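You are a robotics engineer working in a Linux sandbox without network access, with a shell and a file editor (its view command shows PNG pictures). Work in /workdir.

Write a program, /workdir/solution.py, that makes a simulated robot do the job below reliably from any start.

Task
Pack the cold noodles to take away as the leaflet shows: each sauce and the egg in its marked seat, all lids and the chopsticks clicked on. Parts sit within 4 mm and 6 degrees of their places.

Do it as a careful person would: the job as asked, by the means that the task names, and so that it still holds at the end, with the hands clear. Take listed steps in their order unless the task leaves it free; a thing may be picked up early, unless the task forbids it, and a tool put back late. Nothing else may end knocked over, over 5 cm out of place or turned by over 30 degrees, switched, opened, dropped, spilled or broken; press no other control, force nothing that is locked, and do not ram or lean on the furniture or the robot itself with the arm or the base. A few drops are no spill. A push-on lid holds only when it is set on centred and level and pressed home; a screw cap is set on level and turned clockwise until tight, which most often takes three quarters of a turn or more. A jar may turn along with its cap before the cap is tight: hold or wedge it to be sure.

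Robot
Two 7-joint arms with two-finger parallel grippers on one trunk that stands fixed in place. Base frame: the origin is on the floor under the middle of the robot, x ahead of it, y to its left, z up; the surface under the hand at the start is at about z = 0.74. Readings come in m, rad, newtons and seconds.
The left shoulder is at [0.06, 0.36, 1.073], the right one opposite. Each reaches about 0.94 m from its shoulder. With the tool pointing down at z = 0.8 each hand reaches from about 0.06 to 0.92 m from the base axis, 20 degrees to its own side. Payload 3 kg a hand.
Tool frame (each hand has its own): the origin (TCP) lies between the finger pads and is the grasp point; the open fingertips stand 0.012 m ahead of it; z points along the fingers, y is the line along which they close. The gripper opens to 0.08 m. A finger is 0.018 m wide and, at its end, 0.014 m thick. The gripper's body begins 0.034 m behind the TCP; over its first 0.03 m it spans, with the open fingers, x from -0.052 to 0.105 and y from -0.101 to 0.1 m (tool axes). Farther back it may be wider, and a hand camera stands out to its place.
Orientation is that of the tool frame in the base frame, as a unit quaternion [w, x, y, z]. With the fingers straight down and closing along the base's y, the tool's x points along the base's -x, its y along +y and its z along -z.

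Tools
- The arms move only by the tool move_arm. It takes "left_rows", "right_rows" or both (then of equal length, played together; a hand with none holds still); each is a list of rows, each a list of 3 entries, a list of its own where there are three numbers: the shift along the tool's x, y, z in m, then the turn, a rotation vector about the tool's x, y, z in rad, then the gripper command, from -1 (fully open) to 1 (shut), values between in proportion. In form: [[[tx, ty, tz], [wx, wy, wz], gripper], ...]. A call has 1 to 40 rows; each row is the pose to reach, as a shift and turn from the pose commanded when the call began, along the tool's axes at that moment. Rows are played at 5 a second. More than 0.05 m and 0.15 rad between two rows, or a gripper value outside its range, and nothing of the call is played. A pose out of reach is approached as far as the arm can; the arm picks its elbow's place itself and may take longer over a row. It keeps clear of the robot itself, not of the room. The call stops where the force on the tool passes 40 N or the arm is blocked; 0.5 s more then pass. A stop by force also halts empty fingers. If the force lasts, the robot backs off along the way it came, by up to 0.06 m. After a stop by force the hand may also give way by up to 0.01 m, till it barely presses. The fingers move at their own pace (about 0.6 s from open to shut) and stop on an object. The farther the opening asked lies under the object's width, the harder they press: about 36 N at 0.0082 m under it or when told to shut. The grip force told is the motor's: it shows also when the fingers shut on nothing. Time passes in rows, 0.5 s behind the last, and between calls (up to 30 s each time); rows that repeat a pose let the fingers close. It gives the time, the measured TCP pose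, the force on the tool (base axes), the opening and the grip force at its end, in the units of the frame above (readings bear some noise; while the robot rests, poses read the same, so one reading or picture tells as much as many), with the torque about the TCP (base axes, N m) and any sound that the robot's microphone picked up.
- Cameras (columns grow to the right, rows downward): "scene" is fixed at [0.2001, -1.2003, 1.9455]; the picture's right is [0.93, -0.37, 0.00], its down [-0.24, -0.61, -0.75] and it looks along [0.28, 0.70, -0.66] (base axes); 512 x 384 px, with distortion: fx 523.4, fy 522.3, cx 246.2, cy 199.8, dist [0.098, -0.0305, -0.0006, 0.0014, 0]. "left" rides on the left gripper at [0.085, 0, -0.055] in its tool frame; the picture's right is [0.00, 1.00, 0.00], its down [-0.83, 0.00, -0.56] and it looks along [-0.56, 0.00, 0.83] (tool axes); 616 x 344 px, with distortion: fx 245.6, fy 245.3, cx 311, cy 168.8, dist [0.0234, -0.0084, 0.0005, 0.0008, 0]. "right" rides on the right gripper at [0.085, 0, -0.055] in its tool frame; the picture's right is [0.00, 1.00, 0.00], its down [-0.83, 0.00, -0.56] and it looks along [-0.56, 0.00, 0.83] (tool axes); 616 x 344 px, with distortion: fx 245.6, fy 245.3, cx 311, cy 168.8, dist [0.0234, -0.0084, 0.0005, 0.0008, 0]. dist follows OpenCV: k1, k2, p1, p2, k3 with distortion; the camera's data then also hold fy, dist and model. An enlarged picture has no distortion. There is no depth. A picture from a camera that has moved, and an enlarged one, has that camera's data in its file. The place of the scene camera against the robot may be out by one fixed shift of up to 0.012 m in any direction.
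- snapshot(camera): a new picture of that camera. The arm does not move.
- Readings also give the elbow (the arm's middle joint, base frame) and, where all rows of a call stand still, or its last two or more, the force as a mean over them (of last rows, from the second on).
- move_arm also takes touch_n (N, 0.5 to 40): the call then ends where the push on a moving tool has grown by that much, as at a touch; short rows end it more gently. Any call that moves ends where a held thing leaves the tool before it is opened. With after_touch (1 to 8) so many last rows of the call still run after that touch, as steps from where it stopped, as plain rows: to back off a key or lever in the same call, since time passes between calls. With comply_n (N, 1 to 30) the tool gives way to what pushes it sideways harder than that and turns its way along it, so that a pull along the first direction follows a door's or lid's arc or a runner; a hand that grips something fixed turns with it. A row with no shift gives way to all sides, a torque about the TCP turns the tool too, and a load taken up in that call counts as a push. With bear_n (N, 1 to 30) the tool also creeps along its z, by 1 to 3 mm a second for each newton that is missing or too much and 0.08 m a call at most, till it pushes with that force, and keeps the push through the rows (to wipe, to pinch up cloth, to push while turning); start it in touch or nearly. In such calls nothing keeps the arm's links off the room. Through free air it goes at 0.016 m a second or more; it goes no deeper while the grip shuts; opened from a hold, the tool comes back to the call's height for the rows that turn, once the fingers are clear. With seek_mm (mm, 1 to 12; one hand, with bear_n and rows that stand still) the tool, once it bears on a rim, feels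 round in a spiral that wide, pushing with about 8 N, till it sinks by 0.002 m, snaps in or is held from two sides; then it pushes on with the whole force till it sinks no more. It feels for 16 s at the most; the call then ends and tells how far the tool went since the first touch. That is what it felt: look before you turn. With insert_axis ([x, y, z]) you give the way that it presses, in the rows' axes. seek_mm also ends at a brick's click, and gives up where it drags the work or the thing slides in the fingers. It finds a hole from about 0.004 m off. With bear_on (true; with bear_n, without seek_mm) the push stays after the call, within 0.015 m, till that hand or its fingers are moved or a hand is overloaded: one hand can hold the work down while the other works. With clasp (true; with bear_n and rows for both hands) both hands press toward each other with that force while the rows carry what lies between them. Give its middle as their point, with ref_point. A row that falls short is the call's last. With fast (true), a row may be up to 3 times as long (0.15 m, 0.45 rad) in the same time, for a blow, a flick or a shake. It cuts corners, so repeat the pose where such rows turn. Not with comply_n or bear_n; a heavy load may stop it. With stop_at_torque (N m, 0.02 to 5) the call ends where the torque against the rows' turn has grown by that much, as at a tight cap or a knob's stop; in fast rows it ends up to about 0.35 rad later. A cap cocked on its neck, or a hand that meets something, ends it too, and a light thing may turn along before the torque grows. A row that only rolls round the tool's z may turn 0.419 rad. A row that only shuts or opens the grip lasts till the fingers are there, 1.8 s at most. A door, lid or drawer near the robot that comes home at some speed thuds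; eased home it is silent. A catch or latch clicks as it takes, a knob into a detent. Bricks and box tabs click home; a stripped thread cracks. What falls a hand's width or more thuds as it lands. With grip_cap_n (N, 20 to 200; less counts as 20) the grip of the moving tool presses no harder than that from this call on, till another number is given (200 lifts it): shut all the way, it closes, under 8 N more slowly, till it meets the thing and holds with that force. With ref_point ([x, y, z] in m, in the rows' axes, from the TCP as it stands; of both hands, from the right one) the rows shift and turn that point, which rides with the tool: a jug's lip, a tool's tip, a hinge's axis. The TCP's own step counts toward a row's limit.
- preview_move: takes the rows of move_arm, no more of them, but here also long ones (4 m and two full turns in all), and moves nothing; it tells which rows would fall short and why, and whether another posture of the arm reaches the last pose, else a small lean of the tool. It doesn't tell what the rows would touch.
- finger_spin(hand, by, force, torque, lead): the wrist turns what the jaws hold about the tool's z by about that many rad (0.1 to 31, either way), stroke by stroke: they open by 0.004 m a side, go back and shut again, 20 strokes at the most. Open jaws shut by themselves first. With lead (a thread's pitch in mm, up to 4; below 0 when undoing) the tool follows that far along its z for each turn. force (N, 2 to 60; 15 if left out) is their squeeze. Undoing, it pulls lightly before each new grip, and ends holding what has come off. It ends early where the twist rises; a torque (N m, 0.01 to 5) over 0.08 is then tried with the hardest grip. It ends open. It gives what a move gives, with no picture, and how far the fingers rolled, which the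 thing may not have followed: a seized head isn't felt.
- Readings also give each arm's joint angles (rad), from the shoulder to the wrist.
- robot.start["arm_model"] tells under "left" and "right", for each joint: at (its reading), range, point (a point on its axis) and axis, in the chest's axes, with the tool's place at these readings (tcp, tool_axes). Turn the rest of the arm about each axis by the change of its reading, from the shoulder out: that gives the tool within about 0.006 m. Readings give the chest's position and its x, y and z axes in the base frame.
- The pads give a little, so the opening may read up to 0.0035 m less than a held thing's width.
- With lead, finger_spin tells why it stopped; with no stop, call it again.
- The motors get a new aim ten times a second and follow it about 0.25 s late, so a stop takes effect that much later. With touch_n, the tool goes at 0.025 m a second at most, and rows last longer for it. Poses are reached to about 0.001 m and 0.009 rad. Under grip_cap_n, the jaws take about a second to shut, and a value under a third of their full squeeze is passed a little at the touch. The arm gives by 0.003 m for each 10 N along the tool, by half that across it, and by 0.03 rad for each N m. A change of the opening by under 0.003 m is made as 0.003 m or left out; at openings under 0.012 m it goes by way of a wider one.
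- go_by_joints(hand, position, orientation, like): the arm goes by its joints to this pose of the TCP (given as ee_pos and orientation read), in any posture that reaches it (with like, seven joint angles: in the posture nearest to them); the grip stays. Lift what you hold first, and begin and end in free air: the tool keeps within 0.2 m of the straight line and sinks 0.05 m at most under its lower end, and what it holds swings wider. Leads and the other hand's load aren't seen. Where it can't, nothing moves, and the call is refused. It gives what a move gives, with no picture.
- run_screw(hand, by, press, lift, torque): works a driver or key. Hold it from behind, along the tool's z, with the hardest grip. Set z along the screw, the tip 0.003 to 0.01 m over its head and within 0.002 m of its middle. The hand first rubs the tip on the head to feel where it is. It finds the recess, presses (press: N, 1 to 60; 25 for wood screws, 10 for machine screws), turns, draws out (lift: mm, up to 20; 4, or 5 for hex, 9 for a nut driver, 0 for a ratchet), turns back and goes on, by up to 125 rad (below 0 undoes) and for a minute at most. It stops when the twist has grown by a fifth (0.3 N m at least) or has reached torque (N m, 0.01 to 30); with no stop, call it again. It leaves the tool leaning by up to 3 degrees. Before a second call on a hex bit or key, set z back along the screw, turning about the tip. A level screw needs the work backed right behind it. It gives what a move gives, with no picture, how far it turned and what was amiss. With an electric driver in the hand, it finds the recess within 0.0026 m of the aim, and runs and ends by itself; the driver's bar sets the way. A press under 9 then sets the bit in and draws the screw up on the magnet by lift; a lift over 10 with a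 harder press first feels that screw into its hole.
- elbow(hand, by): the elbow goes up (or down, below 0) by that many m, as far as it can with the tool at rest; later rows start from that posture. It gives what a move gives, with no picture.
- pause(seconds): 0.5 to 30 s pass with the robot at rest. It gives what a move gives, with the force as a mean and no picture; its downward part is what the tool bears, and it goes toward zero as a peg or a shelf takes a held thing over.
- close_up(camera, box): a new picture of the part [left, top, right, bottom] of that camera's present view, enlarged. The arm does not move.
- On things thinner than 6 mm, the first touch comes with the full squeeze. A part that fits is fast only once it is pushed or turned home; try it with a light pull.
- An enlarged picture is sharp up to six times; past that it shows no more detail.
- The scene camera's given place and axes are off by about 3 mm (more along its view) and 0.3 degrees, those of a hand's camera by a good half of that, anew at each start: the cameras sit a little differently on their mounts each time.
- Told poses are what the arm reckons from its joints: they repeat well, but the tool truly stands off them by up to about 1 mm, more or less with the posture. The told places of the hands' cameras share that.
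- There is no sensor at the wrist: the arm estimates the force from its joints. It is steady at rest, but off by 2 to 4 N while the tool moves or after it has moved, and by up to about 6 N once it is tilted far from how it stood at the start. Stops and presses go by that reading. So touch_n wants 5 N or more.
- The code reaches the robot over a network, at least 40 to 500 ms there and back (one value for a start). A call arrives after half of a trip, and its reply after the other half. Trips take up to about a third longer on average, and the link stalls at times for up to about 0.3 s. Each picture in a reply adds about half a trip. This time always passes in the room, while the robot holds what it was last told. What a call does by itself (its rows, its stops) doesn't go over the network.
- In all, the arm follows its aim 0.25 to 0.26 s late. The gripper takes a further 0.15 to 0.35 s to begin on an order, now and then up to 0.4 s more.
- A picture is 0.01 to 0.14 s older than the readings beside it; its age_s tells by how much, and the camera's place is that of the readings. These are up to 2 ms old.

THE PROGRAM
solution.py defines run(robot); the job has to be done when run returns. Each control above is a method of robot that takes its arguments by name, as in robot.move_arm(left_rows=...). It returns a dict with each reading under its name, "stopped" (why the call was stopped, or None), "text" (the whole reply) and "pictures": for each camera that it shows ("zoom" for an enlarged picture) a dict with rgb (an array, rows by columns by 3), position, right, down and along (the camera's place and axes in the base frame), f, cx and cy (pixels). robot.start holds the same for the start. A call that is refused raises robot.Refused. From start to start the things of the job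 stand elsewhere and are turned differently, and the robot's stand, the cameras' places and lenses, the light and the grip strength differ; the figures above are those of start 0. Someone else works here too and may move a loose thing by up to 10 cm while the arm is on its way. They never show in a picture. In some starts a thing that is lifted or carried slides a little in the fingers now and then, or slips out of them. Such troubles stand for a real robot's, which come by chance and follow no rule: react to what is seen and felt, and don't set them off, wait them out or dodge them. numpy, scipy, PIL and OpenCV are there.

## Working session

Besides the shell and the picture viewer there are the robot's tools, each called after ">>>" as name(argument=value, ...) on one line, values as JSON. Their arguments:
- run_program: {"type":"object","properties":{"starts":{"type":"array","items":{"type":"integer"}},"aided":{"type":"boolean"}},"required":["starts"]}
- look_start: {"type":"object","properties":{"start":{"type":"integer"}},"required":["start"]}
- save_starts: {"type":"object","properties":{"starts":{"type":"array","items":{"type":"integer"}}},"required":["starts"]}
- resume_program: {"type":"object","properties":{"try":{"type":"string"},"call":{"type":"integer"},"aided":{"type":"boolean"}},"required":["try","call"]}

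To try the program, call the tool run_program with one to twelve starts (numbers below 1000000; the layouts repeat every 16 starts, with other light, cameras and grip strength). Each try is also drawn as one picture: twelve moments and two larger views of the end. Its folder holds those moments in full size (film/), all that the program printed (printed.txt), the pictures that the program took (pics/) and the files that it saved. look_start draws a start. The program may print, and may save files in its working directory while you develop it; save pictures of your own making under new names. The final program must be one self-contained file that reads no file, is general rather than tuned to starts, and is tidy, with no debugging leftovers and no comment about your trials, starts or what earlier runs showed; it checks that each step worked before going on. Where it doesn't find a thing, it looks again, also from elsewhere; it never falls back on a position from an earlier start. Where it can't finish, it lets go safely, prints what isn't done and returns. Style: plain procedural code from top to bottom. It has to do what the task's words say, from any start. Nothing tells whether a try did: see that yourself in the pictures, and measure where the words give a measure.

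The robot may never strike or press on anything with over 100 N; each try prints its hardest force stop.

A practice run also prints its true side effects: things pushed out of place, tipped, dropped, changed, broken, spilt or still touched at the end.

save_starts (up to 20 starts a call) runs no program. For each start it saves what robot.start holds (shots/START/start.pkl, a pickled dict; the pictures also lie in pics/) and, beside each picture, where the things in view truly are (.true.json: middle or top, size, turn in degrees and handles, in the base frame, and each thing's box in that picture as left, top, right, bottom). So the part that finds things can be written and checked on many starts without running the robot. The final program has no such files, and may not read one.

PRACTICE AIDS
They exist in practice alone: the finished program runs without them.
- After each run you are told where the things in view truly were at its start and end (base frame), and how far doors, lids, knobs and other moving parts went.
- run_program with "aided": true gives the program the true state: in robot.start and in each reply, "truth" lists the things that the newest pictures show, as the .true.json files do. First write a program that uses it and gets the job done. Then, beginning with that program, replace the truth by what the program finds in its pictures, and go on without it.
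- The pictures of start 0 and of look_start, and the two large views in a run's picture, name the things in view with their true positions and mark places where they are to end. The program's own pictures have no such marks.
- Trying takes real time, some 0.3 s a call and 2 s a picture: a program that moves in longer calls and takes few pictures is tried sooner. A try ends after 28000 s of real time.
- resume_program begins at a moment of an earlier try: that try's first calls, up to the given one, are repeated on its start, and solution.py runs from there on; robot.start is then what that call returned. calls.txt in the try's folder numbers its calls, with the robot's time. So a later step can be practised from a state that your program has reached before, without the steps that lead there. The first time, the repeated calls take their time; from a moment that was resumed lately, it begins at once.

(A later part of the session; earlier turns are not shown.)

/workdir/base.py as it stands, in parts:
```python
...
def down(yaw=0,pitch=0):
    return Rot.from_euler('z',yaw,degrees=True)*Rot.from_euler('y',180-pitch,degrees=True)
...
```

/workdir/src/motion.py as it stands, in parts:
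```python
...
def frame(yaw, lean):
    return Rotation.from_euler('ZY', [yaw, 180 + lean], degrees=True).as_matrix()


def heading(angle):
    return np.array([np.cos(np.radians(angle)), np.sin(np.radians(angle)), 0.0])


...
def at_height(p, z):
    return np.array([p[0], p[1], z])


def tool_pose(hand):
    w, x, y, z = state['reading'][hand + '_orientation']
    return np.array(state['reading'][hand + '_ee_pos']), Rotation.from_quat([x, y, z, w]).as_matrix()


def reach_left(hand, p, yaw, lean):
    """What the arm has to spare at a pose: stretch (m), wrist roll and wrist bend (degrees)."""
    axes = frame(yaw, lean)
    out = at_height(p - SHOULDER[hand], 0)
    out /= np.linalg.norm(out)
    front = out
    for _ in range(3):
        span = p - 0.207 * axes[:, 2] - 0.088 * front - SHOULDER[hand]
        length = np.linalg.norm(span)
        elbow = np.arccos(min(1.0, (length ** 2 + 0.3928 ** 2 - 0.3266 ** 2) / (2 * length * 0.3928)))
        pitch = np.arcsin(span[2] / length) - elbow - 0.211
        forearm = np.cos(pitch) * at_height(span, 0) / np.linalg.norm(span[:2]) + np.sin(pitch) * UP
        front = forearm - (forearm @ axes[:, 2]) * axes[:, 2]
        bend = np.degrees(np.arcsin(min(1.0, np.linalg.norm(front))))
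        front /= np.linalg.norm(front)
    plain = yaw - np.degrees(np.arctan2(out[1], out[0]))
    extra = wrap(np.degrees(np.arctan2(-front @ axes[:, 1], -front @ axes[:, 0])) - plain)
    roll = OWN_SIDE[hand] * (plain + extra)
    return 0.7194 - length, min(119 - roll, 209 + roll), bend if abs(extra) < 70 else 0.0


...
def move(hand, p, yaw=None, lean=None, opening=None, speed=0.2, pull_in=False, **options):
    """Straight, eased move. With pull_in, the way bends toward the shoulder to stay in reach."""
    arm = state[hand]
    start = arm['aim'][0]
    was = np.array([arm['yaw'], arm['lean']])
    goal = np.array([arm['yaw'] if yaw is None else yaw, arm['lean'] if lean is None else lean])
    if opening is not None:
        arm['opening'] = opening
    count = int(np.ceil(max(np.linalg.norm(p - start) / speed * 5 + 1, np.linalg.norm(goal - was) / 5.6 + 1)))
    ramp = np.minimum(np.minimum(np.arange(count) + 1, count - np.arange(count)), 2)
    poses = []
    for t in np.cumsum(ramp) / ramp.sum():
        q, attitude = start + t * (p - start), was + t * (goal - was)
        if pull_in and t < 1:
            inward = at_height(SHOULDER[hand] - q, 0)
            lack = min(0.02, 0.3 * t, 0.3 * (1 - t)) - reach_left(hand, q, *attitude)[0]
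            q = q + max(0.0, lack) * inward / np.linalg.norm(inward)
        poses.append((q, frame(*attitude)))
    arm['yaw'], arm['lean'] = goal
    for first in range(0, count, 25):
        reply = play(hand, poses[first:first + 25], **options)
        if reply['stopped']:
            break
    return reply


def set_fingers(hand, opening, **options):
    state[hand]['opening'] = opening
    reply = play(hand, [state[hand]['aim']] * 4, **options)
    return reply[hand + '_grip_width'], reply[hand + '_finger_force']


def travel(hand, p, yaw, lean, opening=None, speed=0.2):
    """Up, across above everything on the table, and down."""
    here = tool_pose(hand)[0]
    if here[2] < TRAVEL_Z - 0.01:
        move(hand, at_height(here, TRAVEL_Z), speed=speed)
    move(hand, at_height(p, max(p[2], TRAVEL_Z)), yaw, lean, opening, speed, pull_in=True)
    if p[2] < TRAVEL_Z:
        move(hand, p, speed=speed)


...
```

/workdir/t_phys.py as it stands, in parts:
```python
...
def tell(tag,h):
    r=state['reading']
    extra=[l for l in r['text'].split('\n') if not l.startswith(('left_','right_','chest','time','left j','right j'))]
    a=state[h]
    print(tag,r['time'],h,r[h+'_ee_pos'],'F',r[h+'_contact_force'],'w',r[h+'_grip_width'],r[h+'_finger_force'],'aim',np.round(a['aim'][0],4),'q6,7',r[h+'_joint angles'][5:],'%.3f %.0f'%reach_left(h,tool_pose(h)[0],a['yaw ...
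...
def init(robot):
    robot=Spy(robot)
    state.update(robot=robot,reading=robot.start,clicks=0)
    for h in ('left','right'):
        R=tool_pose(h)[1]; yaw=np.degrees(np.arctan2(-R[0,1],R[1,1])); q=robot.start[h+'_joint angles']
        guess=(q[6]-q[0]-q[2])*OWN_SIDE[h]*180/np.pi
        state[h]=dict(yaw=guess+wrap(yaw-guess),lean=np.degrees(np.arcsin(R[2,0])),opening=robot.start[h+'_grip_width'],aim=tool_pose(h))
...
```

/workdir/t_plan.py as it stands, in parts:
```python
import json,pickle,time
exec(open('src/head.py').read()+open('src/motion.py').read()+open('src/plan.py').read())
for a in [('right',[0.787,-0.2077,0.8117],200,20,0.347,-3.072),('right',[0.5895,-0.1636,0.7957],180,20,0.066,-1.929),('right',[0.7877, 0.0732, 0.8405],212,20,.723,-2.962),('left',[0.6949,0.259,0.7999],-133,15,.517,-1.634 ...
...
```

```bash
cd /workdir; cat > src/head.py <<'E'
import numpy as np
import cv2
from scipy.spatial.transform import Rotation

TABLE = 0.74
SHOULDER = {'left': np.array([0.06, 0.36, 1.073]), 'right': np.array([0.06, -0.36, 1.073])}
OWN_SIDE = {'left': 1, 'right': -1}
OTHER = {'left': 'right', 'right': 'left'}
UP = np.array([0.0, 0.0, 1.0])

SAUCES = ('chilli', 'vinegar', 'sesame')
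LIDS = ('lid 1', 'lid 2', 'lid 3')
SEAT_ANGLE = {'vinegar': 45, 'chilli': 135, 'sesame': 225, 'egg': 315}
SEAT_CIRCLE = 0.042     # from the insert's middle to a seat's
SEAT_FLOOR = 0.004      # heights of a part's foot over the foot of the part that takes it
BOWL_LEDGE = 0.052
LID_ON_CUP = 0.0255
DOME_ON_BOWL = 0.057
DOME_ROOF = 0.058
CLIP_OFFSET = 0.0152    # from the dome's middle to a clip's

# Radius and height of each kind of part.
SIZE = {'bowl': (0.076, 0.062), 'insert': (0.072, 0.016), 'cup': (0.0235, 0.030), 'lid': (0.0262, 0.009),
        'egg': (0.021, 0.054), 'stand': (0.030, 0.015), 'dome': (0.080, 0.070), 'pack': (0.012, 0.010)}
# Finger openings: to come down round a part, to hold it, and to let it go.
OPENINGS = {'insert': (0.058, 0.041, 0.054), 'cup': (0.064, 0.0435, 0.051), 'lid': (0.068, 0.0485, 0.056),
            'egg': (0.058, 0.0402, 0.047), 'dome': (0.052, 0.026, 0.045), 'pack': (0.038, 0.015, 0.030)}

state = {}   # the robot, its last reply and what each hand was last told
world = {}   # name -> (middle of the part's foot, yaw in degrees)


class Trouble(Exception):
    """A step cannot be finished."""


def kind_of(name):
    return 'cup' if name in SAUCES else name.split()[0]

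E
python3 - <<'E'
s=open('src/motion.py').read()
s=s.replace("min(119 - roll, 209 + roll)","min(122 - roll, 214 + roll)")
old=s[s.index('def travel('):]
new='''def travel(hand, p, yaw, lean, opening=None, speed=0.2, height=0.95):
    """Up to a safe height, across, and down."""
    here = state[hand]['aim'][0]
    if here[2] < height - 0.003:
        move(hand, at_height(here, height), speed=speed, pull_in=True)
    reply = move(hand, at_height(p, max(p[2], height)), yaw, lean, opening, speed, pull_in=True)
    if p[2] < height and not reply['stopped']:
        reply = move(hand, p, speed=speed)
    return reply


def park(hand):
    spot = np.array([0.5, 0.47 * OWN_SIDE[hand], 1.02])
    if np.linalg.norm(tool_pose(hand)[0] - spot) > 0.02:
        travel(hand, spot, state[hand]['yaw'], 0)

'''
s=s.replace(old,new)
s=s.replace("lack = min(0.02, 0.3 * t, 0.3 * (1 - t)) -","lack = min(0.015, 0.2 * t, 0.2 * (1 - t)) -")
open('src/motion.py','w').write(s)
E
cat > src/plan.py <<'E'
# ---------------------------------------------------------------- choosing a grasp

def hand_points(opening):
    """Points on the outside of the hand, in the tool frame."""
    points = [(x, side * (opening / 2 + y), z) for side in (-1, 1) for x in (-0.008, 0, 0.008)
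              for y, z in ((0, 0.012), (0.014, 0.012), (0, 0), (0.014, 0), (0.016, -0.008), (0.026, -0.022))]
    points += [(side * x, y, z) for side in (-1, 1) for y in np.linspace(-0.102, 0.102, 13)
               for x, z in ((0.02, -0.034), (0.025, -0.045), (0.028, -0.1))]
    points += [(x, y, z) for y in (-0.014, 0.014)
               for x, z in ((-0.054, -0.04), (-0.054, -0.08), (0.097, -0.046), (0.074, -0.059), (0.113, -0.068))]
    points += [(*(0.055 * heading(a)[:2]), -0.105) for a in range(0, 360, 45)]
    return np.array(points)


def obstacles(skip):
    """The known things as upright cylinders: rows of x, y, radius, top."""
    rows = []
    for name, (foot, yaw) in world.items():
        if name not in skip:
            radius, height = SIZE[kind_of(name)]
            for along in np.linspace(-0.085, 0.085, 9) if name == 'pack' else [0]:
                rows.append((*(foot + along * heading(yaw))[:2], radius, foot[2] + height))
    return np.array(rows)


def pose_cost(hand, p, yaw, lean, points, things):
    """Grows as the arm nears its limits or the hand nears other things; infinite where the pose won't do."""
    if not -270 < OWN_SIDE[hand] * yaw < 150:
        return np.inf
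    stretch, roll, bend = reach_left(hand, p, yaw, lean)
    if stretch < 0.002 or roll < 4 or bend < 12:
        return np.inf
    q = p + points @ frame(yaw, lean).T
    beside = np.hypot(q[:, None, 0] - things[:, 0], q[:, None, 1] - things[:, 1]) - things[:, 2]
    gaps = np.maximum(beside, q[:, None, 2] - things[:, 3]).min(axis=0)
    if gaps.min() < 0.001:
        return np.inf
    near = np.maximum(0, 1 - np.array([stretch / 0.025, roll / 25, bend / 25]))
    return ((near ** 2).sum() + 2 * (np.maximum(0, 1 - gaps / 0.012) ** 2).sum()
            + 0.05 * np.maximum(0, 1 - gaps / 0.03).sum() + 0.0005 * abs(OWN_SIDE[hand] * yaw + 140))


def tip_drop(lean):
    """How far the fingers' lowest edge lies under the TCP."""
    return 0.012 * np.cos(np.radians(lean)) + 0.007 * np.sin(np.radians(lean))


def grips(kind):
    """The hand's yaws against a part that are worth trying; None where any yaw will do."""
    return {'insert': (45, 135, 225, 315), 'dome': (90, 270), 'pack': (0, 180)}.get(kind, (None,))


def grip_point(kind, foot, yaw, lean):
    """Where the TCP is when it holds a part whose foot is there."""
    if kind == 'egg':
        return foot + 0.024 * UP - 0.0065 * frame(yaw, lean)[:, 2]
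    back, tips = {'insert': (0.0025, 0.0065), 'cup': (0, 0.018), 'lid': (0, 0.0015),
                  'dome': (CLIP_OFFSET, DOME_ROOF + 0.002), 'pack': (0.08, 0.001)}[kind]
    return foot + back * heading(yaw) + (tips + tip_drop(lean)) * UP


def best_yaw(hand, kind, place, grip, lean, opening, things):
    """(cost, yaw) of the best way to hold a part at a place."""
    yaws = np.arange(-270, 270, 4) if grip is None else place[1] + grip + np.array([-720, -360, 0, 360])
    points = hand_points(opening)
    return min((pose_cost(hand, grip_point(kind, place[0], yaw, lean), yaw, lean, points, things), yaw)
               for yaw in yaws)


def choose_grasp(name, goal, under=(), hands=('right', 'left')):
    """The best hand, lean and yaws that both take a part up and set it at the goal, or None."""
    kind = kind_of(name)
    wide, _, loose = OPENINGS[kind]
    around_part = obstacles([name, *under] if world[name][0][2] > TABLE + 0.03 else [name])
    around_goal = obstacles([name, *under])
    if world[name][0][2] > TABLE + 0.03:
        wide = loose + 0.003
    best = None
    for hand in hands:
        for lean in range(5, 50, 5):
            for grip in grips(kind):
                cost, put_yaw = best_yaw(hand, kind, goal, grip, lean, loose, around_goal)
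                if cost < np.inf:
                    more, take_yaw = best_yaw(hand, kind, world[name], grip, lean, wide, around_part)
                    cost += more + ((lean - 20) / 35) ** 2
                if cost < (best['cost'] if best else np.inf):
                    best = dict(cost=cost, hand=hand, lean=lean, take_yaw=take_yaw, put_yaw=put_yaw, wide=wide)
    return best


def choose_press(spot, yaws, opening, skip):
    """The best (hand, yaw, lean, TCP) to press straight down on a spot with the fingertips."""
    things, points = obstacles(skip), hand_points(opening)
    options = []
    for hand in ('right', 'left'):
        for lean in range(0, 45, 5):
            for yaw in yaws:
                slope = np.radians(lean)
                p = spot + tip_drop(lean) * UP + (0.012 * np.sin(slope) - 0.007 * np.cos(slope)) * heading(yaw)
                cost = pose_cost(hand, p - 0.003 * UP, yaw, lean, points, things) + (lean / 40) ** 2
                options.append((cost + 0.3 * (hand != state['busy']) + 0.002 * abs(yaw - state[hand]['yaw']),
                                hand, yaw, lean, p))
    best = min(options, key=lambda option: option[0])
    if best[0] == np.inf:
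        raise Trouble('no hand reaches the spot to press')
    return best[1:]

E
cat >> t_phys.py <<'E'
NAMES={'takeaway bowl':'bowl','sauce insert':'insert','chilli oil cup':'chilli','vinegar cup':'vinegar','sesame paste cup':'sesame','tea egg':'egg','dome lid':'dome','chopstick pack':'pack','cup lid':'lid','egg stand':'stand'}
def tfoot(t):
    return np.array(t['centre'])-UP*t['size'][2]/2
def record(h,tag,**kw):
    import pickle
    r=state['robot'].snapshot(camera=h); n=state['n']=state.get('n',0)+1
    pickle.dump(dict(pic=r['pictures'][h],truth=r['truth'],hand=h,tool=tool_pose(h),arm=dict(state[h]),width=state['reading'][h+'_grip_width'],world=dict(world),tag=tag,**kw),open('%03d_%s.pkl'%(n,tag.replace(' ','')),'wb'))
    return r['truth']
def tget(T,name):
    c=[t for t in T if NAMES.get(t['name'])==name.split()[0]]
    if not c: return None
    if name in world: c.sort(key=lambda t:np.linalg.norm(tfoot(t)-world[name][0]))
    t=c[0]; return tfoot(t),t['yaw'],t['tilt']
E
cat > t2.py <<'E'
def use(h):
    state['busy']=h; park(OTHER[h])
def seat(k):
    return world['insert'][0]+SEAT_FLOOR*UP+SEAT_CIRCLE*heading(world['insert'][1]+SEAT_ANGLE[k])
def transfer(name,goal_fn,base,under=()):
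    kind=kind_of(name); wide,shut,loose=OPENINGS[kind]
    for attempt in range(3):
        g=choose_grasp(name,goal_fn(),under); print('PLAN',name,{k:(round(float(v),2) if k!='hand' else v) for k,v in g.items()} if g else None)
        if not g: raise Trouble(name)
        h,lean=g['hand'],g['lean']; use(h)
        p=grip_point(kind,world[name][0],g['take_yaw'],lean)
        travel(h,p+0.05*UP,g['take_yaw'],lean,g['wide'])
        t=tget(record(h,'hover_'+name),name)
        if t is None:
            T=state['robot'].snapshot(camera='scene')['truth']; t=tget(T,name)
        moved=np.linalg.norm(t[0]-world[name][0]); world[name]=t[:2]
        if moved>0.006: print('MOVED',name,moved,t); continue
        p=grip_point(kind,world[name][0],g['take_yaw'],lean)
        move(h,p,speed=0.06); tell('down',h); w,f=set_fingers(h,shut); print('  grip',w,f)
        rel=frame(g['take_yaw'],lean).T@(world[name][0]-tool_pose(h)[0])
        goal=goal_fn(); q=grip_point(kind,goal[0],g['put_yaw'],lean)
        top=obstacles([name])[:,3].max(); height=top+0.015+(p-world[name][0])[2]
        view=at_height(q,height)+0.055*heading(g['put_yaw'])*(1.6 if kind=='insert' else 1 if kind in('cup','lid','egg') else 0)
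        travel(h,view,g['put_yaw'],lean,speed=0.12,height=height)
        world[name]=(tool_pose(h)[0]+tool_pose(h)[1]@rel,goal[1])
        T=record(h,'held_'+name); t=tget(T,name)
        if t is None or state['reading'][h+'_finger_force']<1:
            print('LOST',name,t); tell('lost',h); T=state['robot'].snapshot(camera='scene')['truth']; t=tget(T,name); print(t)
            world[name]=t[:2]; continue
        rel2=tool_pose(h)[1].T@(t[0]-tool_pose(h)[0]); print('  slip',np.round((rel2-rel)*1000,1),'tilt',t[2],'w',state['reading'][h+'_grip_width'],state['reading'][h+'_finger_force'])
        for b in base:
            tb=tget(T,b)
            if tb is not None:
                if np.linalg.norm(tb[0]-world[b][0])>0.004: print('MOVED',b,tb[0]-world[b][0])
                world[b]=tb[:2]
        goal=goal_fn(); q=goal[0]-frame(g['put_yaw'],lean)@rel2
        move(h,at_height(q,height),speed=0.1)
        move(h,q+0.012*UP,speed=0.06); move(h,q-0.001*UP,speed=0.02); tell('set',h)
        set_fingers(h,loose); move(h,q+0.045*UP,speed=0.08)
        world[name]=goal
        t=tget(record(h,'put_'+name),name); print('  put',np.round((t[0]-goal[0])*1000,1),t[1:],goal[1])
        world[name]=t[:2]
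        return
def press(spot,yaws,opening,skip):
    h,yaw,lean,p=choose_press(spot,yaws,opening,skip); use(h); n=state['clicks']
    travel(h,p+0.015*UP,yaw,lean,opening,height=obstacles([])[:,3].max()+0.04); set_fingers(h,opening)
    move(h,p+0.003*UP,speed=0.04)
    for d in (0.010,0.014,0.018,0.021):
        move(h,p-d*UP,speed=0.015); tell('press %s %d'%(yaw,lean),h)
        if state['clicks']>n or state['reading']['stopped']: break
    move(h,p+0.04*UP,speed=0.06); print('  clicked',state['clicks']-n)
def run(robot):
    init(robot); state['busy']='left'
    for h in ('left','right'):
        s=OWN_SIDE[h]; use(h)
        for k,(p,yaw,lean) in enumerate((((0.56,0.12*s,1.03),0,0),((0.70,0.2*s,1.0),-170*s,34))):
            travel(h,np.array(p),yaw,lean,0.0); T=record(h,'survey%d'%k)
            for t in T:
                n=NAMES.get(t['name'])
                if n=='lid':
                    if any(np.linalg.norm(world[l][0]-tfoot(t))<0.02 for l in LIDS if l in world): continue
                    n=([l for l in LIDS if l not in world]+[None])[0]
                if n: world[n]=(tfoot(t),t['yaw'])
    try:
        transfer('insert',lambda:(world['bowl'][0]+BOWL_LEDGE*UP,world['bowl'][1]),['bowl'],['bowl'])
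        for k in SAUCES: transfer(k,lambda:(seat(k),0),['bowl','insert'],['insert'])
        for l,k in zip(sorted(LIDS,key=lambda l:-world[l][0][1]),SAUCES):
            transfer(l,lambda:(world[k][0]+LID_ON_CUP*UP,0),['bowl','insert',k],[k])
            press(world[l][0]+0.009*UP,np.arange(-270,270,10),0.0,[l,k])
        transfer('egg',lambda:(seat('egg'),0),['bowl','insert'],['insert'])
        transfer('dome',lambda:(world['bowl'][0]+DOME_ON_BOWL*UP,world['insert'][1]),['bowl'])
        ys=world['dome'][1]+90+np.arange(-360,361,180)
        press(world['dome'][0]+DOME_ROOF*UP,ys,0.045,['dome'])
        record(state['busy'],'pressed_dome')
        transfer('pack',lambda:(world['dome'][0]+DOME_ROOF*UP,world['dome'][1]),['dome'],['dome'])
        press(world['pack'][0]+0.01*UP,ys,0.04,['dome','pack'])
        t=tget(record(state['busy'],'pressed_pack'),'pack'); print(t)
    except Trouble as e: print('TROUBLE',e)
    park('left'); park('right')
E
cat src/head.py src/motion.py src/plan.py t_phys.py t2.py > solution.py
```

```text
(no output)
```

>>> run_program(starts=[3], aided=true)

```text
start 3: the program ran to its end; ended at 466 s after 240 calls; force stops 0; side effects: none; picture: runs/014_start3/film.png
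truly, at the start (base frame, m): takeaway bowl middle [0.793, 0.04, 0.771], turned -92.0 degrees; sauce insert middle [0.64, 0.279, 0.748], turned -98.0 degrees; chilli oil cup middle [0.827, -0.165, 0.755], turned -112.0 degrees; vinegar cup middle [0.702, -0.254, 0.755], turned -129.0 degrees; sesame paste cup middle [0.753, -0.135, 0.755], turned -82.0 degrees; tea egg middle [0.909, -0.097, 0.771], turned -91.0 degrees; cup lid middle [0.606, -0.084, 0.744], turned -96.0 degrees; cup lid middle [0.635, -0.175, 0.744], turned -80.0 degrees; cup lid middle [0.591, -0.286, 0.744], turned -75.0 degrees; dome lid middle [0.868, 0.246, 0.775], turned -120.0 degrees; chopstick pack middle [0.624, 0.056, 0.757], turned -84.0 degrees; chopstick rest middle [0.625, 0.051, 0.746], turned -84.0 degrees
truly, at the end (base frame, m): takeaway bowl middle [0.794, 0.04, 0.771], turned -92.0 degrees; sauce insert middle [0.795, 0.039, 0.8], turned -93.0 degrees; chilli oil cup middle [0.825, 0.067, 0.811], turned -61.0 degrees; vinegar cup middle [0.823, 0.007, 0.811], turned 19.0 degrees; sesame paste cup middle [0.767, 0.072, 0.811], turned -20.0 degrees; tea egg middle [0.766, 0.01, 0.823], turned 171.0 degrees; cup lid middle [0.825, 0.067, 0.824], turned -100.0 degrees; cup lid middle [0.823, 0.007, 0.824], turned 39.0 degrees; cup lid middle [0.767, 0.072, 0.824], turned -14.0 degrees; dome lid middle [0.794, 0.04, 0.831], turned -93.0 degrees; chopstick pack middle [0.794, 0.04, 0.859], turned -93.0 degrees
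 0)
lost 307.8 right [0.7252, 0.0563, 0.8742] F [1.4, 0.0, 1.5] w 0.0399 0.1 aim [0.725  0.056  0.8741] q6,7 [1.295, -1.157] 0.024 145 []
(array([ 0.908, -0.099,  0.744]), -94.0, 0)
PLAN egg {'cost': 5.72, 'hand': 'right', 'lean': 45.0, 'take_yaw': -134.0, 'put_yaw': 130.0, 'wide': 0.06}
down 324.8 right [0.9047, -0.1022, 0.7724] F [4.1, 1.4, 2.4] w 0.0579 0.0 aim [ 0.9048 -0.1023  0.7726] q6,7 [0.471, 1.972] 0.004 16 []
  grip 0.0401 1.2
  slip [-0.8 -0.5 -0.8] tilt 1 w 0.0401 1.3
set 344.8 right [0.7617, 0.0131, 0.8268] F [1.8, -2.1, 9.2] w 0.04 0.4 aim [0.7601 0.0132 0.8234] q6,7 [1.192, -1.18] 0.019 145 []
  put [ 2.2  0.1 -0. ] (171.0, 0) 0
PLAN dome {'cost': 1.05, 'hand': 'left', 'lean': 10.0, 'take_yaw': -210.0, 'put_yaw': -183.0, 'wide': 0.05}
MOVED dome 0.05390732788777427 (array([0.827, 0.281, 0.74 ]), -121.0, 0)
PLAN dome {'cost': 1.16, 'hand': 'left', 'lean': 35.0, 'take_yaw': 149.0, 'put_yaw': -183.0, 'wide': 0.05}
down 378.9 left [0.8105, 0.2924, 0.8139] F [-0.6, -0.9, 0.4] w 0.0519 0.0 aim [0.81   0.2928 0.8138] q6,7 [0.222, 1.77] 0.124 36 []
  grip 0.0314 19.5
  slip [ 0.2  0.1 -0.5] tilt 0 w 0.0314 20.4
set 402.2 left [0.7796, 0.0404, 0.8713] F [-1.3, 0.5, 4.8] w 0.0314 20.4 aim [0.7797 0.0408 0.8696] q6,7 [0.412, -1.936] 0.106 98 []
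  put [ 0.  0. -0.] (-93.0, 0) -93.0
press -183.0 10 413.3 left [0.7989, 0.0391, 0.8681] F [-2.1, 2.7, 14.5] w 0.0453 0.1 aim [0.7988 0.0397 0.858 ] q6,7 [0.983, -2.501] 0.034 58 []
   >> move_arm 414.5 heard: snap
press -183.0 10 414.5 left [0.7989, 0.0391, 0.867] F [-7.0, 5.1, 19.5] w 0.0453 0.0 aim [0.7988 0.0397 0.854 ] q6,7 [0.984, -2.503] 0.034 58 ['heard: snap']
  clicked 1
PLAN pack {'cost': 0.24, 'hand': 'left', 'lean': 20.0, 'take_yaw': 96.0, 'put_yaw': 87.0, 'wide': 0.04}
down 433.6 left [0.6159, 0.1353, 0.7667] F [0.8, 0.6, 1.6] w 0.0384 0.2 aim [0.6156 0.1356 0.7667] q6,7 [0.37, 1.401] 0.210 49 []
  grip 0.0191 16.0
  slip [ 0.8 -0.4  0.4] tilt 0 w 0.0191 16.7
set 444.2 left [0.7982, 0.1206, 0.8685] F [0.8, 0.6, 2.5] w 0.0191 16.7 aim [0.798  0.1206 0.8679] q6,7 [0.981, 1.553] 0.045 33 []
  put [0. 0. 9.] (-93.0, 7) -93.0
press -3.0 0 457.5 left [0.7866, 0.0398, 0.8789] F [-2.6, -0.3, 5.0] w 0.0401 0.0 aim [0.787  0.0404 0.875 ] q6,7 [1.199, 0.393] 0.013 101 []
   >> move_arm 458.7 heard: snap
press -3.0 0 458.7 left [0.7866, 0.0397, 0.8758] F [-3.8, 0.2, 7.5] w 0.0401 0.4 aim [0.787  0.0404 0.871 ] q6,7 [1.196, 0.394] 0.013 101 ['heard: snap']
  clicked 1
(array([0.794, 0.04 , 0.854]), -93.0, 0)
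```

```bash
cd /workdir; cat runs/014_start3/printed.txt | cut -c1-190
```

```text
PLAN insert {'cost': 0.15, 'hand': 'left', 'lean': 20.0, 'take_yaw': -143.0, 'put_yaw': -137.0, 'wide': 0.06}
down 34.0 left [0.6382, 0.2773, 0.7605] F [-0.4, -0.4, 0.2] w 0.0581 0.0 aim [0.638  0.2775 0.7602] q6,7 [0.284, -1.415] 0.235 139 []
  grip 0.0443 13.1
  slip [-0.5  0.4  0.8] tilt 0 w 0.0442 13.4
set 46.1 left [0.7915, 0.0378, 0.8127] F [-1.0, -0.2, 1.0] w 0.0442 12.8 aim [0.7912 0.0383 0.8126] q6,7 [0.977, -1.604] 0.028 118 []
  put [ 0. -1.  0.] (-92.0, 0) -92.0
PLAN chilli {'cost': 0.45, 'hand': 'right', 'lean': 30.0, 'take_yaw': 158.0, 'put_yaw': 210.0, 'wide': 0.06}
down 61.8 right [0.827, -0.1645, 0.7724] F [1.4, 0.8, 2.5] w 0.0639 0.1 aim [ 0.827  -0.165   0.7719] q6,7 [0.447, -1.857] 0.067 109 []
  grip 0.0456 9.4
  slip [ 0.7 -1.5  0.7] tilt 0 w 0.0456 9.5
set 72.8 right [0.8232, 0.0666, 0.8286] F [2.4, 1.7, 2.5] w 0.0456 9.8 aim [0.8233 0.0662 0.8278] q6,7 [0.565, -2.889] 0.016 33 []
  put [0.3 0.4 0. ] (-60.0, 0) 0
PLAN vinegar {'cost': 0.44, 'hand': 'right', 'lean': 35.0, 'take_yaw': 106.0, 'put_yaw': -106.0, 'wide': 0.06}
down 86.2 right [0.7022, -0.2533, 0.7718] F [1.7, -0.9, 2.3] w 0.0636 0.1 aim [ 0.702  -0.254   0.7718] q6,7 [0.817, -0.929] 0.135 162 []
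  grip 0.0456 6.4
  slip [ 1.1 -0.9  0.9] tilt 1 w 0.0456 6.9
set 103.7 right [0.8216, 0.0068, 0.828] F [3.0, 1.8, 3.4] w 0.0456 6.9 aim [0.8216 0.0063 0.8271] q6,7 [0.766, 1.758] 0.021 21 []
  put [ 0.4 -0.3  0. ] (20.0, 0) 0
PLAN sesame {'cost': 0.07, 'hand': 'right', 'lean': 20.0, 'take_yaw': 114.0, 'put_yaw': 174.0, 'wide': 0.06}
down 122.1 right [0.7532, -0.1348, 0.7718] F [0.5, 0.7, 2.8] w 0.0636 0.1 aim [ 0.753  -0.135   0.7717] q6,7 [0.852, -1.262] 0.071 140 []
  grip 0.0447 3.9
  slip [ 0.6 -0.3  0. ] tilt 0 w 0.0447 3.8
set 133.5 right [0.7637, 0.0696, 0.8275] F [1.7, -0.2, 2.7] w 0.0448 4.0 aim [0.7638 0.0697 0.8266] q6,7 [0.803, -2.117] 0.030 85 []
  put [0.6 2.3 0. ] (-21.0, 0) 0
PLAN lid 1 {'cost': 0.23, 'hand': 'left', 'lean': 25.0, 'take_yaw': -134.0, 'put_yaw': -138.0, 'wide': 0.07}
down 150.1 left [0.6065, -0.0844, 0.755] F [-1.5, 0.1, 0.6] w 0.0682 0.1 aim [ 0.606  -0.084   0.7548] q6,7 [0.984, -0.981] 0.087 149 []
  grip 0.0513 10.7
  slip [0.6 0.8 0.1] tilt 0 w 0.0513 11.0
set 160.8 left [0.8239, 0.0676, 0.8363] F [-2.2, -0.7, -0.2] w 0.0513 10.4 aim [0.8236 0.0678 0.8358] q6,7 [1.047, -1.588] 0.020 116 []
  put [ 0. -1.  0.] (-100.0, 0) 0
press -160 15 171.6 left [0.8286, 0.0673, 0.8435] F [-2.1, 0.8, 13.8] w 0.0 24.0 aim [0.8274 0.0683 0.8339] q6,7 [1.009, -2.08] 0.021 84 []
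press -160 15 172.8 left [0.8295, 0.067, 0.8431] F [-3.1, 1.6, 19.3] w 0.0 24.1 aim [0.8274 0.0683 0.8299] q6,7 [1.009, -2.082] 0.020 84 []
   >> move_arm 174.0 heard: snap
press -160 15 174.0 left [0.8295, 0.0672, 0.8421] F [-4.3, 2.4, 23.8] w 0.0 24.2 aim [0.8274 0.0683 0.8259] q6,7 [1.004, -2.08] 0.020 84 ['heard: snap']
  clicked 1
PLAN lid 2 {'cost': 0.44, 'hand': 'right', 'lean': 35.0, 'take_yaw': 134.0, 'put_yaw': -106.0, 'wide': 0.07}
down 187.6 right [0.6356, -0.1749, 0.7555] F [2.2, 0.4, 4.3] w 0.0677 0.0 aim [ 0.635  -0.175   0.7548] q6,7 [0.813, -0.794] 0.198 167 []
  grip 0.0509 10.2
  slip [ 1.6 -0.1 -0.2] tilt 1 w 0.0509 9.3
set 205.8 right [0.8217, 0.0071, 0.836] F [3.6, 0.4, 1.6] w 0.0509 10.3 aim [0.8215 0.0071 0.8353] q6,7 [0.675, 1.915] 0.022 21 []
  put [0. 0. 0.] (39.0, 0) 0
press -180 20 223.9 left [0.8256, 0.0067, 0.8437] F [-1.4, 0.8, 15.2] w 0.0 24.2 aim [0.8245 0.008  0.8342] q6,7 [0.874, -2.33] 0.021 68 []
press -180 20 225.2 left [0.8261, 0.0066, 0.8436] F [-2.4, 0.5, 19.1] w 0.0 24.2 aim [0.8245 0.008  0.8302] q6,7 [0.873, -2.332] 0.020 68 []
   >> move_arm 226.4 heard: snap
press -180 20 226.4 left [0.8257, 0.007, 0.8426] F [-2.4, 0.7, 22.6] w 0.0 24.7 aim [0.8245 0.008  0.8262] q6,7 [0.867, -2.328] 0.021 68 ['heard: snap']
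  clicked 1
PLAN lid 3 {'cost': 0.08, 'hand': 'right', 'lean': 20.0, 'take_yaw': 114.0, 'put_yaw': 174.0, 'wide': 0.07}
down 246.8 right [0.5911, -0.2865, 0.7545] F [1.1, 0.3, 2.1] w 0.0679 0.1 aim [ 0.591  -0.286   0.7547] q6,7 [0.461, -0.96] 0.253 159 []
  grip 0.051 10.3
  slip [ 1.  -0.3 -0.6] tilt 0 w 0.051 10.2
set 259.1 right [0.7643, 0.0706, 0.8353] F [1.3, 0.1, 3.2] w 0.051 10.8 aim [0.7645 0.0706 0.8346] q6,7 [0.853, -2.087] 0.030 85 []
  put [0. 1. 0.] (-15.0, 0) 0
press 190 15 269.4 right [0.7692, 0.0727, 0.8433] F [0.6, -0.4, 14.6] w 0.0 26.3 aim [0.7686 0.0726 0.8339] q6,7 [0.913, -2.477] 0.022 61 []
press 190 15 270.7 right [0.7699, 0.073, 0.843] F [-1.5, -1.8, 20.7] w 0.0 26.3 aim [0.7686 0.0726 0.8299] q6,7 [0.911, -2.477] 0.021 61 []
   >> move_arm 271.9 heard: snap
press 190 15 271.9 right [0.7702, 0.0727, 0.8419] F [-3.6, -2.5, 25.6] w 0.0 26.3 aim [0.7686 0.0726 0.8259] q6,7 [0.911, -2.478] 0.021 61 ['heard: snap']
  clicked 1
PLAN egg {'cost': 5.95, 'hand': 'right', 'lean': 45.0, 'take_yaw': -134.0, 'put_yaw': 130.0, 'wide': 0.06}
down 293.0 right [0.9057, -0.1004, 0.7727] F [3.3, 1.4, 2.9] w 0.0579 0.2 aim [ 0.9058 -0.1003  0.7726] q6,7 [0.469, 1.998] 0.003 14 []
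  grip 0.0399 0.4
LOST egg (array([ 0.908, -0.099,  0.744]), -94.0, 0)
lost 307.8 right [0.7252, 0.0563, 0.8742] F [1.4, 0.0, 1.5] w 0.0399 0.1 aim [0.725  0.056  0.8741] q6,7 [1.295, -1.157] 0.024 145 []
(array([ 0.908, -0.099,  0.744]), -94.0, 0)
PLAN egg {'cost': 5.72, 'hand': 'right', 'lean': 45.0, 'take_yaw': -134.0, 'put_yaw': 130.0, 'wide': 0.06}
down 324.8 right [0.9047, -0.1022, 0.7724] F [4.1, 1.4, 2.4] w 0.0579 0.0 aim [ 0.9048 -0.1023  0.7726] q6,7 [0.471, 1.972] 0.004 16 []
  grip 0.0401 1.2
  slip [-0.8 -0.5 -0.8] tilt 1 w 0.0401 1.3
set 344.8 right [0.7617, 0.0131, 0.8268] F [1.8, -2.1, 9.2] w 0.04 0.4 aim [0.7601 0.0132 0.8234] q6,7 [1.192, -1.18] 0.019 145 []
  put [ 2.2  0.1 -0. ] (171.0, 0) 0
PLAN dome {'cost': 1.05, 'hand': 'left', 'lean': 10.0, 'take_yaw': -210.0, 'put_yaw': -183.0, 'wide': 0.05}
MOVED dome 0.05390732788777427 (array([0.827, 0.281, 0.74 ]), -121.0, 0)
PLAN dome {'cost': 1.16, 'hand': 'left', 'lean': 35.0, 'take_yaw': 149.0, 'put_yaw': -183.0, 'wide': 0.05}
down 378.9 left [0.8105, 0.2924, 0.8139] F [-0.6, -0.9, 0.4] w 0.0519 0.0 aim [0.81   0.2928 0.8138] q6,7 [0.222, 1.77] 0.124 36 []
  grip 0.0314 19.5
  slip [ 0.2  0.1 -0.5] tilt 0 w 0.0314 20.4
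set 402.2 left [0.7796, 0.0404, 0.8713] F [-1.3, 0.5, 4.8] w 0.0314 20.4 aim [0.7797 0.0408 0.8696] q6,7 [0.412, -1.936] 0.106 98 []
  put [ 0.  0. -0.] (-93.0, 0) -93.0
press -183.0 10 413.3 left [0.7989, 0.0391, 0.8681] F [-2.1, 2.7, 14.5] w 0.0453 0.1 aim [0.7988 0.0397 0.858 ] q6,7 [0.983, -2.501] 0.034 58 []
   >> move_arm 414.5 heard: snap
press -183.0 10 414.5 left [0.7989, 0.0391, 0.867] F [-7.0, 5.1, 19.5] w 0.0453 0.0 aim [0.7988 0.0397 0.854 ] q6,7 [0.984, -2.503] 0.034 58 ['heard: snap']
  clicked 1
PLAN pack {'cost': 0.24, 'hand': 'left', 'lean': 20.0, 'take_yaw': 96.0, 'put_yaw': 87.0, 'wide': 0.04}
down 433.6 left [0.6159, 0.1353, 0.7667] F [0.8, 0.6, 1.6] w 0.0384 0.2 aim [0.6156 0.1356 0.7667] q6,7 [0.37, 1.401] 0.210 49 []
  grip 0.0191 16.0
  slip [ 0.8 -0.4  0.4] tilt 0 w 0.0191 16.7
set 444.2 left [0.7982, 0.1206, 0.8685] F [0.8, 0.6, 2.5] w 0.0191 16.7 aim [0.798  0.1206 0.8679] q6,7 [0.981, 1.553] 0.045 33 []
  put [0. 0. 9.] (-93.0, 7) -93.0
press -3.0 0 457.5 left [0.7866, 0.0398, 0.8789] F [-2.6, -0.3, 5.0] w 0.0401 0.0 aim [0.787  0.0404 0.875 ] q6,7 [1.199, 0.393] 0.013 101 []
   >> move_arm 458.7 heard: snap
press -3.0 0 458.7 left [0.7866, 0.0397, 0.8758] F [-3.8, 0.2, 7.5] w 0.0401 0.4 aim [0.787  0.0404 0.871 ] q6,7 [1.196, 0.394] 0.013 101 ['heard: snap']
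  clicked 1
(array([0.794, 0.04 , 0.854]), -93.0, 0)
```

```bash
cd /workdir && ls && cat src/head.py src/motion.py
```

```text
base.py
explore1.py
meas.py
mont.py
pics
runs
shots
solution.py
src
start0
t1.py
t2.py
t_phys.py
t_plan.py
v
import numpy as np
import cv2
from scipy.spatial.transform import Rotation

TABLE = 0.74
SHOULDER = {'left': np.array([0.06, 0.36, 1.073]), 'right': np.array([0.06, -0.36, 1.073])}
OWN_SIDE = {'left': 1, 'right': -1}
OTHER = {'left': 'right', 'right': 'left'}
UP = np.array([0.0, 0.0, 1.0])

SAUCES = ('chilli', 'vinegar', 'sesame')
LIDS = ('lid 1', 'lid 2', 'lid 3')
SEAT_ANGLE = {'vinegar': 45, 'chilli': 135, 'sesame': 225, 'egg': 315}
SEAT_CIRCLE = 0.042     # from the insert's middle to a seat's
SEAT_FLOOR = 0.004      # heights of a part's foot over the foot of the part that takes it
BOWL_LEDGE = 0.052
LID_ON_CUP = 0.0255
DOME_ON_BOWL = 0.057
DOME_ROOF = 0.058
CLIP_OFFSET = 0.0152    # from the dome's middle to a clip's

# Radius and height of each kind of part.
SIZE = {'bowl': (0.076, 0.062), 'insert': (0.072, 0.016), 'cup': (0.0235, 0.030), 'lid': (0.0262, 0.009),
        'egg': (0.021, 0.054), 'stand': (0.030, 0.015), 'dome': (0.080, 0.070), 'pack': (0.012, 0.010)}
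# Finger openings: to come down round a part, to hold it, and to let it go.
OPENINGS = {'insert': (0.058, 0.041, 0.054), 'cup': (0.064, 0.0435, 0.051), 'lid': (0.068, 0.0485, 0.056),
            'egg': (0.058, 0.0402, 0.047), 'dome': (0.052, 0.026, 0.045), 'pack': (0.038, 0.015, 0.030)}

state = {}   # the robot, its last reply and what each hand was last told
world = {}   # name -> (middle of the part's foot, yaw in degrees)


class Trouble(Exception):
    """A step cannot be finished."""


def kind_of(name):
    return 'cup' if name in SAUCES else name.split()[0]

# ---------------------------------------------------------------- moving the arms
# A hand's attitude is (yaw, lean) in degrees: yaw about the vertical, and lean about the line
# along which the fingers close, positive where it raises the hand's camera.

def frame(yaw, lean):
    return Rotation.from_euler('ZY', [yaw, 180 + lean], degrees=True).as_matrix()


def heading(angle):
    return np.array([np.cos(np.radians(angle)), np.sin(np.radians(angle)), 0.0])


def wrap(angle, period=360):
    return (angle + period / 2) % period - period / 2


def at_height(p, z):
    return np.array([p[0], p[1], z])


def tool_pose(hand):
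    w, x, y, z = state['reading'][hand + '_orientation']
    return np.array(state['reading'][hand + '_ee_pos']), Rotation.from_quat([x, y, z, w]).as_matrix()


def reach_left(hand, p, yaw, lean):
    """What the arm has to spare at a pose: stretch (m), wrist roll and wrist bend (degrees)."""
    axes = frame(yaw, lean)
    out = at_height(p - SHOULDER[hand], 0)
    out /= np.linalg.norm(out)
    front = out
    for _ in range(3):
        span = p - 0.207 * axes[:, 2] - 0.088 * front - SHOULDER[hand]
        length = np.linalg.norm(span)
        elbow = np.arccos(min(1.0, (length ** 2 + 0.3928 ** 2 - 0.3266 ** 2) / (2 * length * 0.3928)))
        pitch = np.arcsin(span[2] / length) - elbow - 0.211
        forearm = np.cos(pitch) * at_height(span, 0) / np.linalg.norm(span[:2]) + np.sin(pitch) * UP
        front = forearm - (forearm @ axes[:, 2]) * axes[:, 2]
        bend = np.degrees(np.arcsin(min(1.0, np.linalg.norm(front))))
        front /= np.linalg.norm(front)
    plain = yaw - np.degrees(np.arctan2(out[1], out[0]))
    extra = wrap(np.degrees(np.arctan2(-front @ axes[:, 1], -front @ axes[:, 0])) - plain)
    roll = OWN_SIDE[hand] * (plain + extra)
    return 0.7194 - length, min(122 - roll, 214 + roll), bend if abs(extra) < 70 else 0.0


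def play(hand, poses, **options):
    """Sends one call: poses are (place, axes) in the base frame. Returns the reply."""
    arm = state[hand]
    p, axes = arm['aim']
    grip = float(np.clip(1 - arm['opening'] / 0.04, -1, 1))
    rows = [[(axes.T @ (q - p)).tolist(), Rotation.from_matrix(axes.T @ turn).as_rotvec().tolist(), grip]
            for q, turn in poses]
    reply = state['reading'] = state['robot'].move_arm(**{hand + '_rows': rows}, **options)
    state['clicks'] += 'snap' in reply['text'] or 'click' in reply['text']
    arm['aim'] = tool_pose(hand) if reply['stopped'] or 'out of reach' in reply['text'] else poses[-1]
    return reply


def move(hand, p, yaw=None, lean=None, opening=None, speed=0.2, pull_in=False, **options):
    """Straight, eased move. With pull_in, the way bends toward the shoulder to stay in reach."""
    arm = state[hand]
    start = arm['aim'][0]
    was = np.array([arm['yaw'], arm['lean']])
    goal = np.array([arm['yaw'] if yaw is None else yaw, arm['lean'] if lean is None else lean])
    if opening is not None:
        arm['opening'] = opening
    count = int(np.ceil(max(np.linalg.norm(p - start) / speed * 5 + 1, np.linalg.norm(goal - was) / 5.6 + 1)))
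    ramp = np.minimum(np.minimum(np.arange(count) + 1, count - np.arange(count)), 2)
    poses = []
    for t in np.cumsum(ramp) / ramp.sum():
        q, attitude = start + t * (p - start), was + t * (goal - was)
        if pull_in and t < 1:
            inward = at_height(SHOULDER[hand] - q, 0)
            lack = min(0.015, 0.2 * t, 0.2 * (1 - t)) - reach_left(hand, q, *attitude)[0]
            q = q + max(0.0, lack) * inward / np.linalg.norm(inward)
        poses.append((q, frame(*attitude)))
    arm['yaw'], arm['lean'] = goal
    for first in range(0, count, 25):
        reply = play(hand, poses[first:first + 25], **options)
        if reply['stopped']:
            break
    return reply


def set_fingers(hand, opening, **options):
    state[hand]['opening'] = opening
    reply = play(hand, [state[hand]['aim']] * 4, **options)
    return reply[hand + '_grip_width'], reply[hand + '_finger_force']


def travel(hand, p, yaw, lean, opening=None, speed=0.2, height=0.95):
    """Up to a safe height, across, and down."""
    here = state[hand]['aim'][0]
    if here[2] < height - 0.003:
        move(hand, at_height(here, height), speed=speed, pull_in=True)
    reply = move(hand, at_height(p, max(p[2], height)), yaw, lean, opening, speed, pull_in=True)
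    if p[2] < height and not reply['stopped']:
        reply = move(hand, p, speed=speed)
    return reply


def park(hand):
    spot = np.array([0.5, 0.47 * OWN_SIDE[hand], 1.02])
    if np.linalg.norm(tool_pose(hand)[0] - spot) > 0.02:
        travel(hand, spot, state[hand]['yaw'], 0)
```

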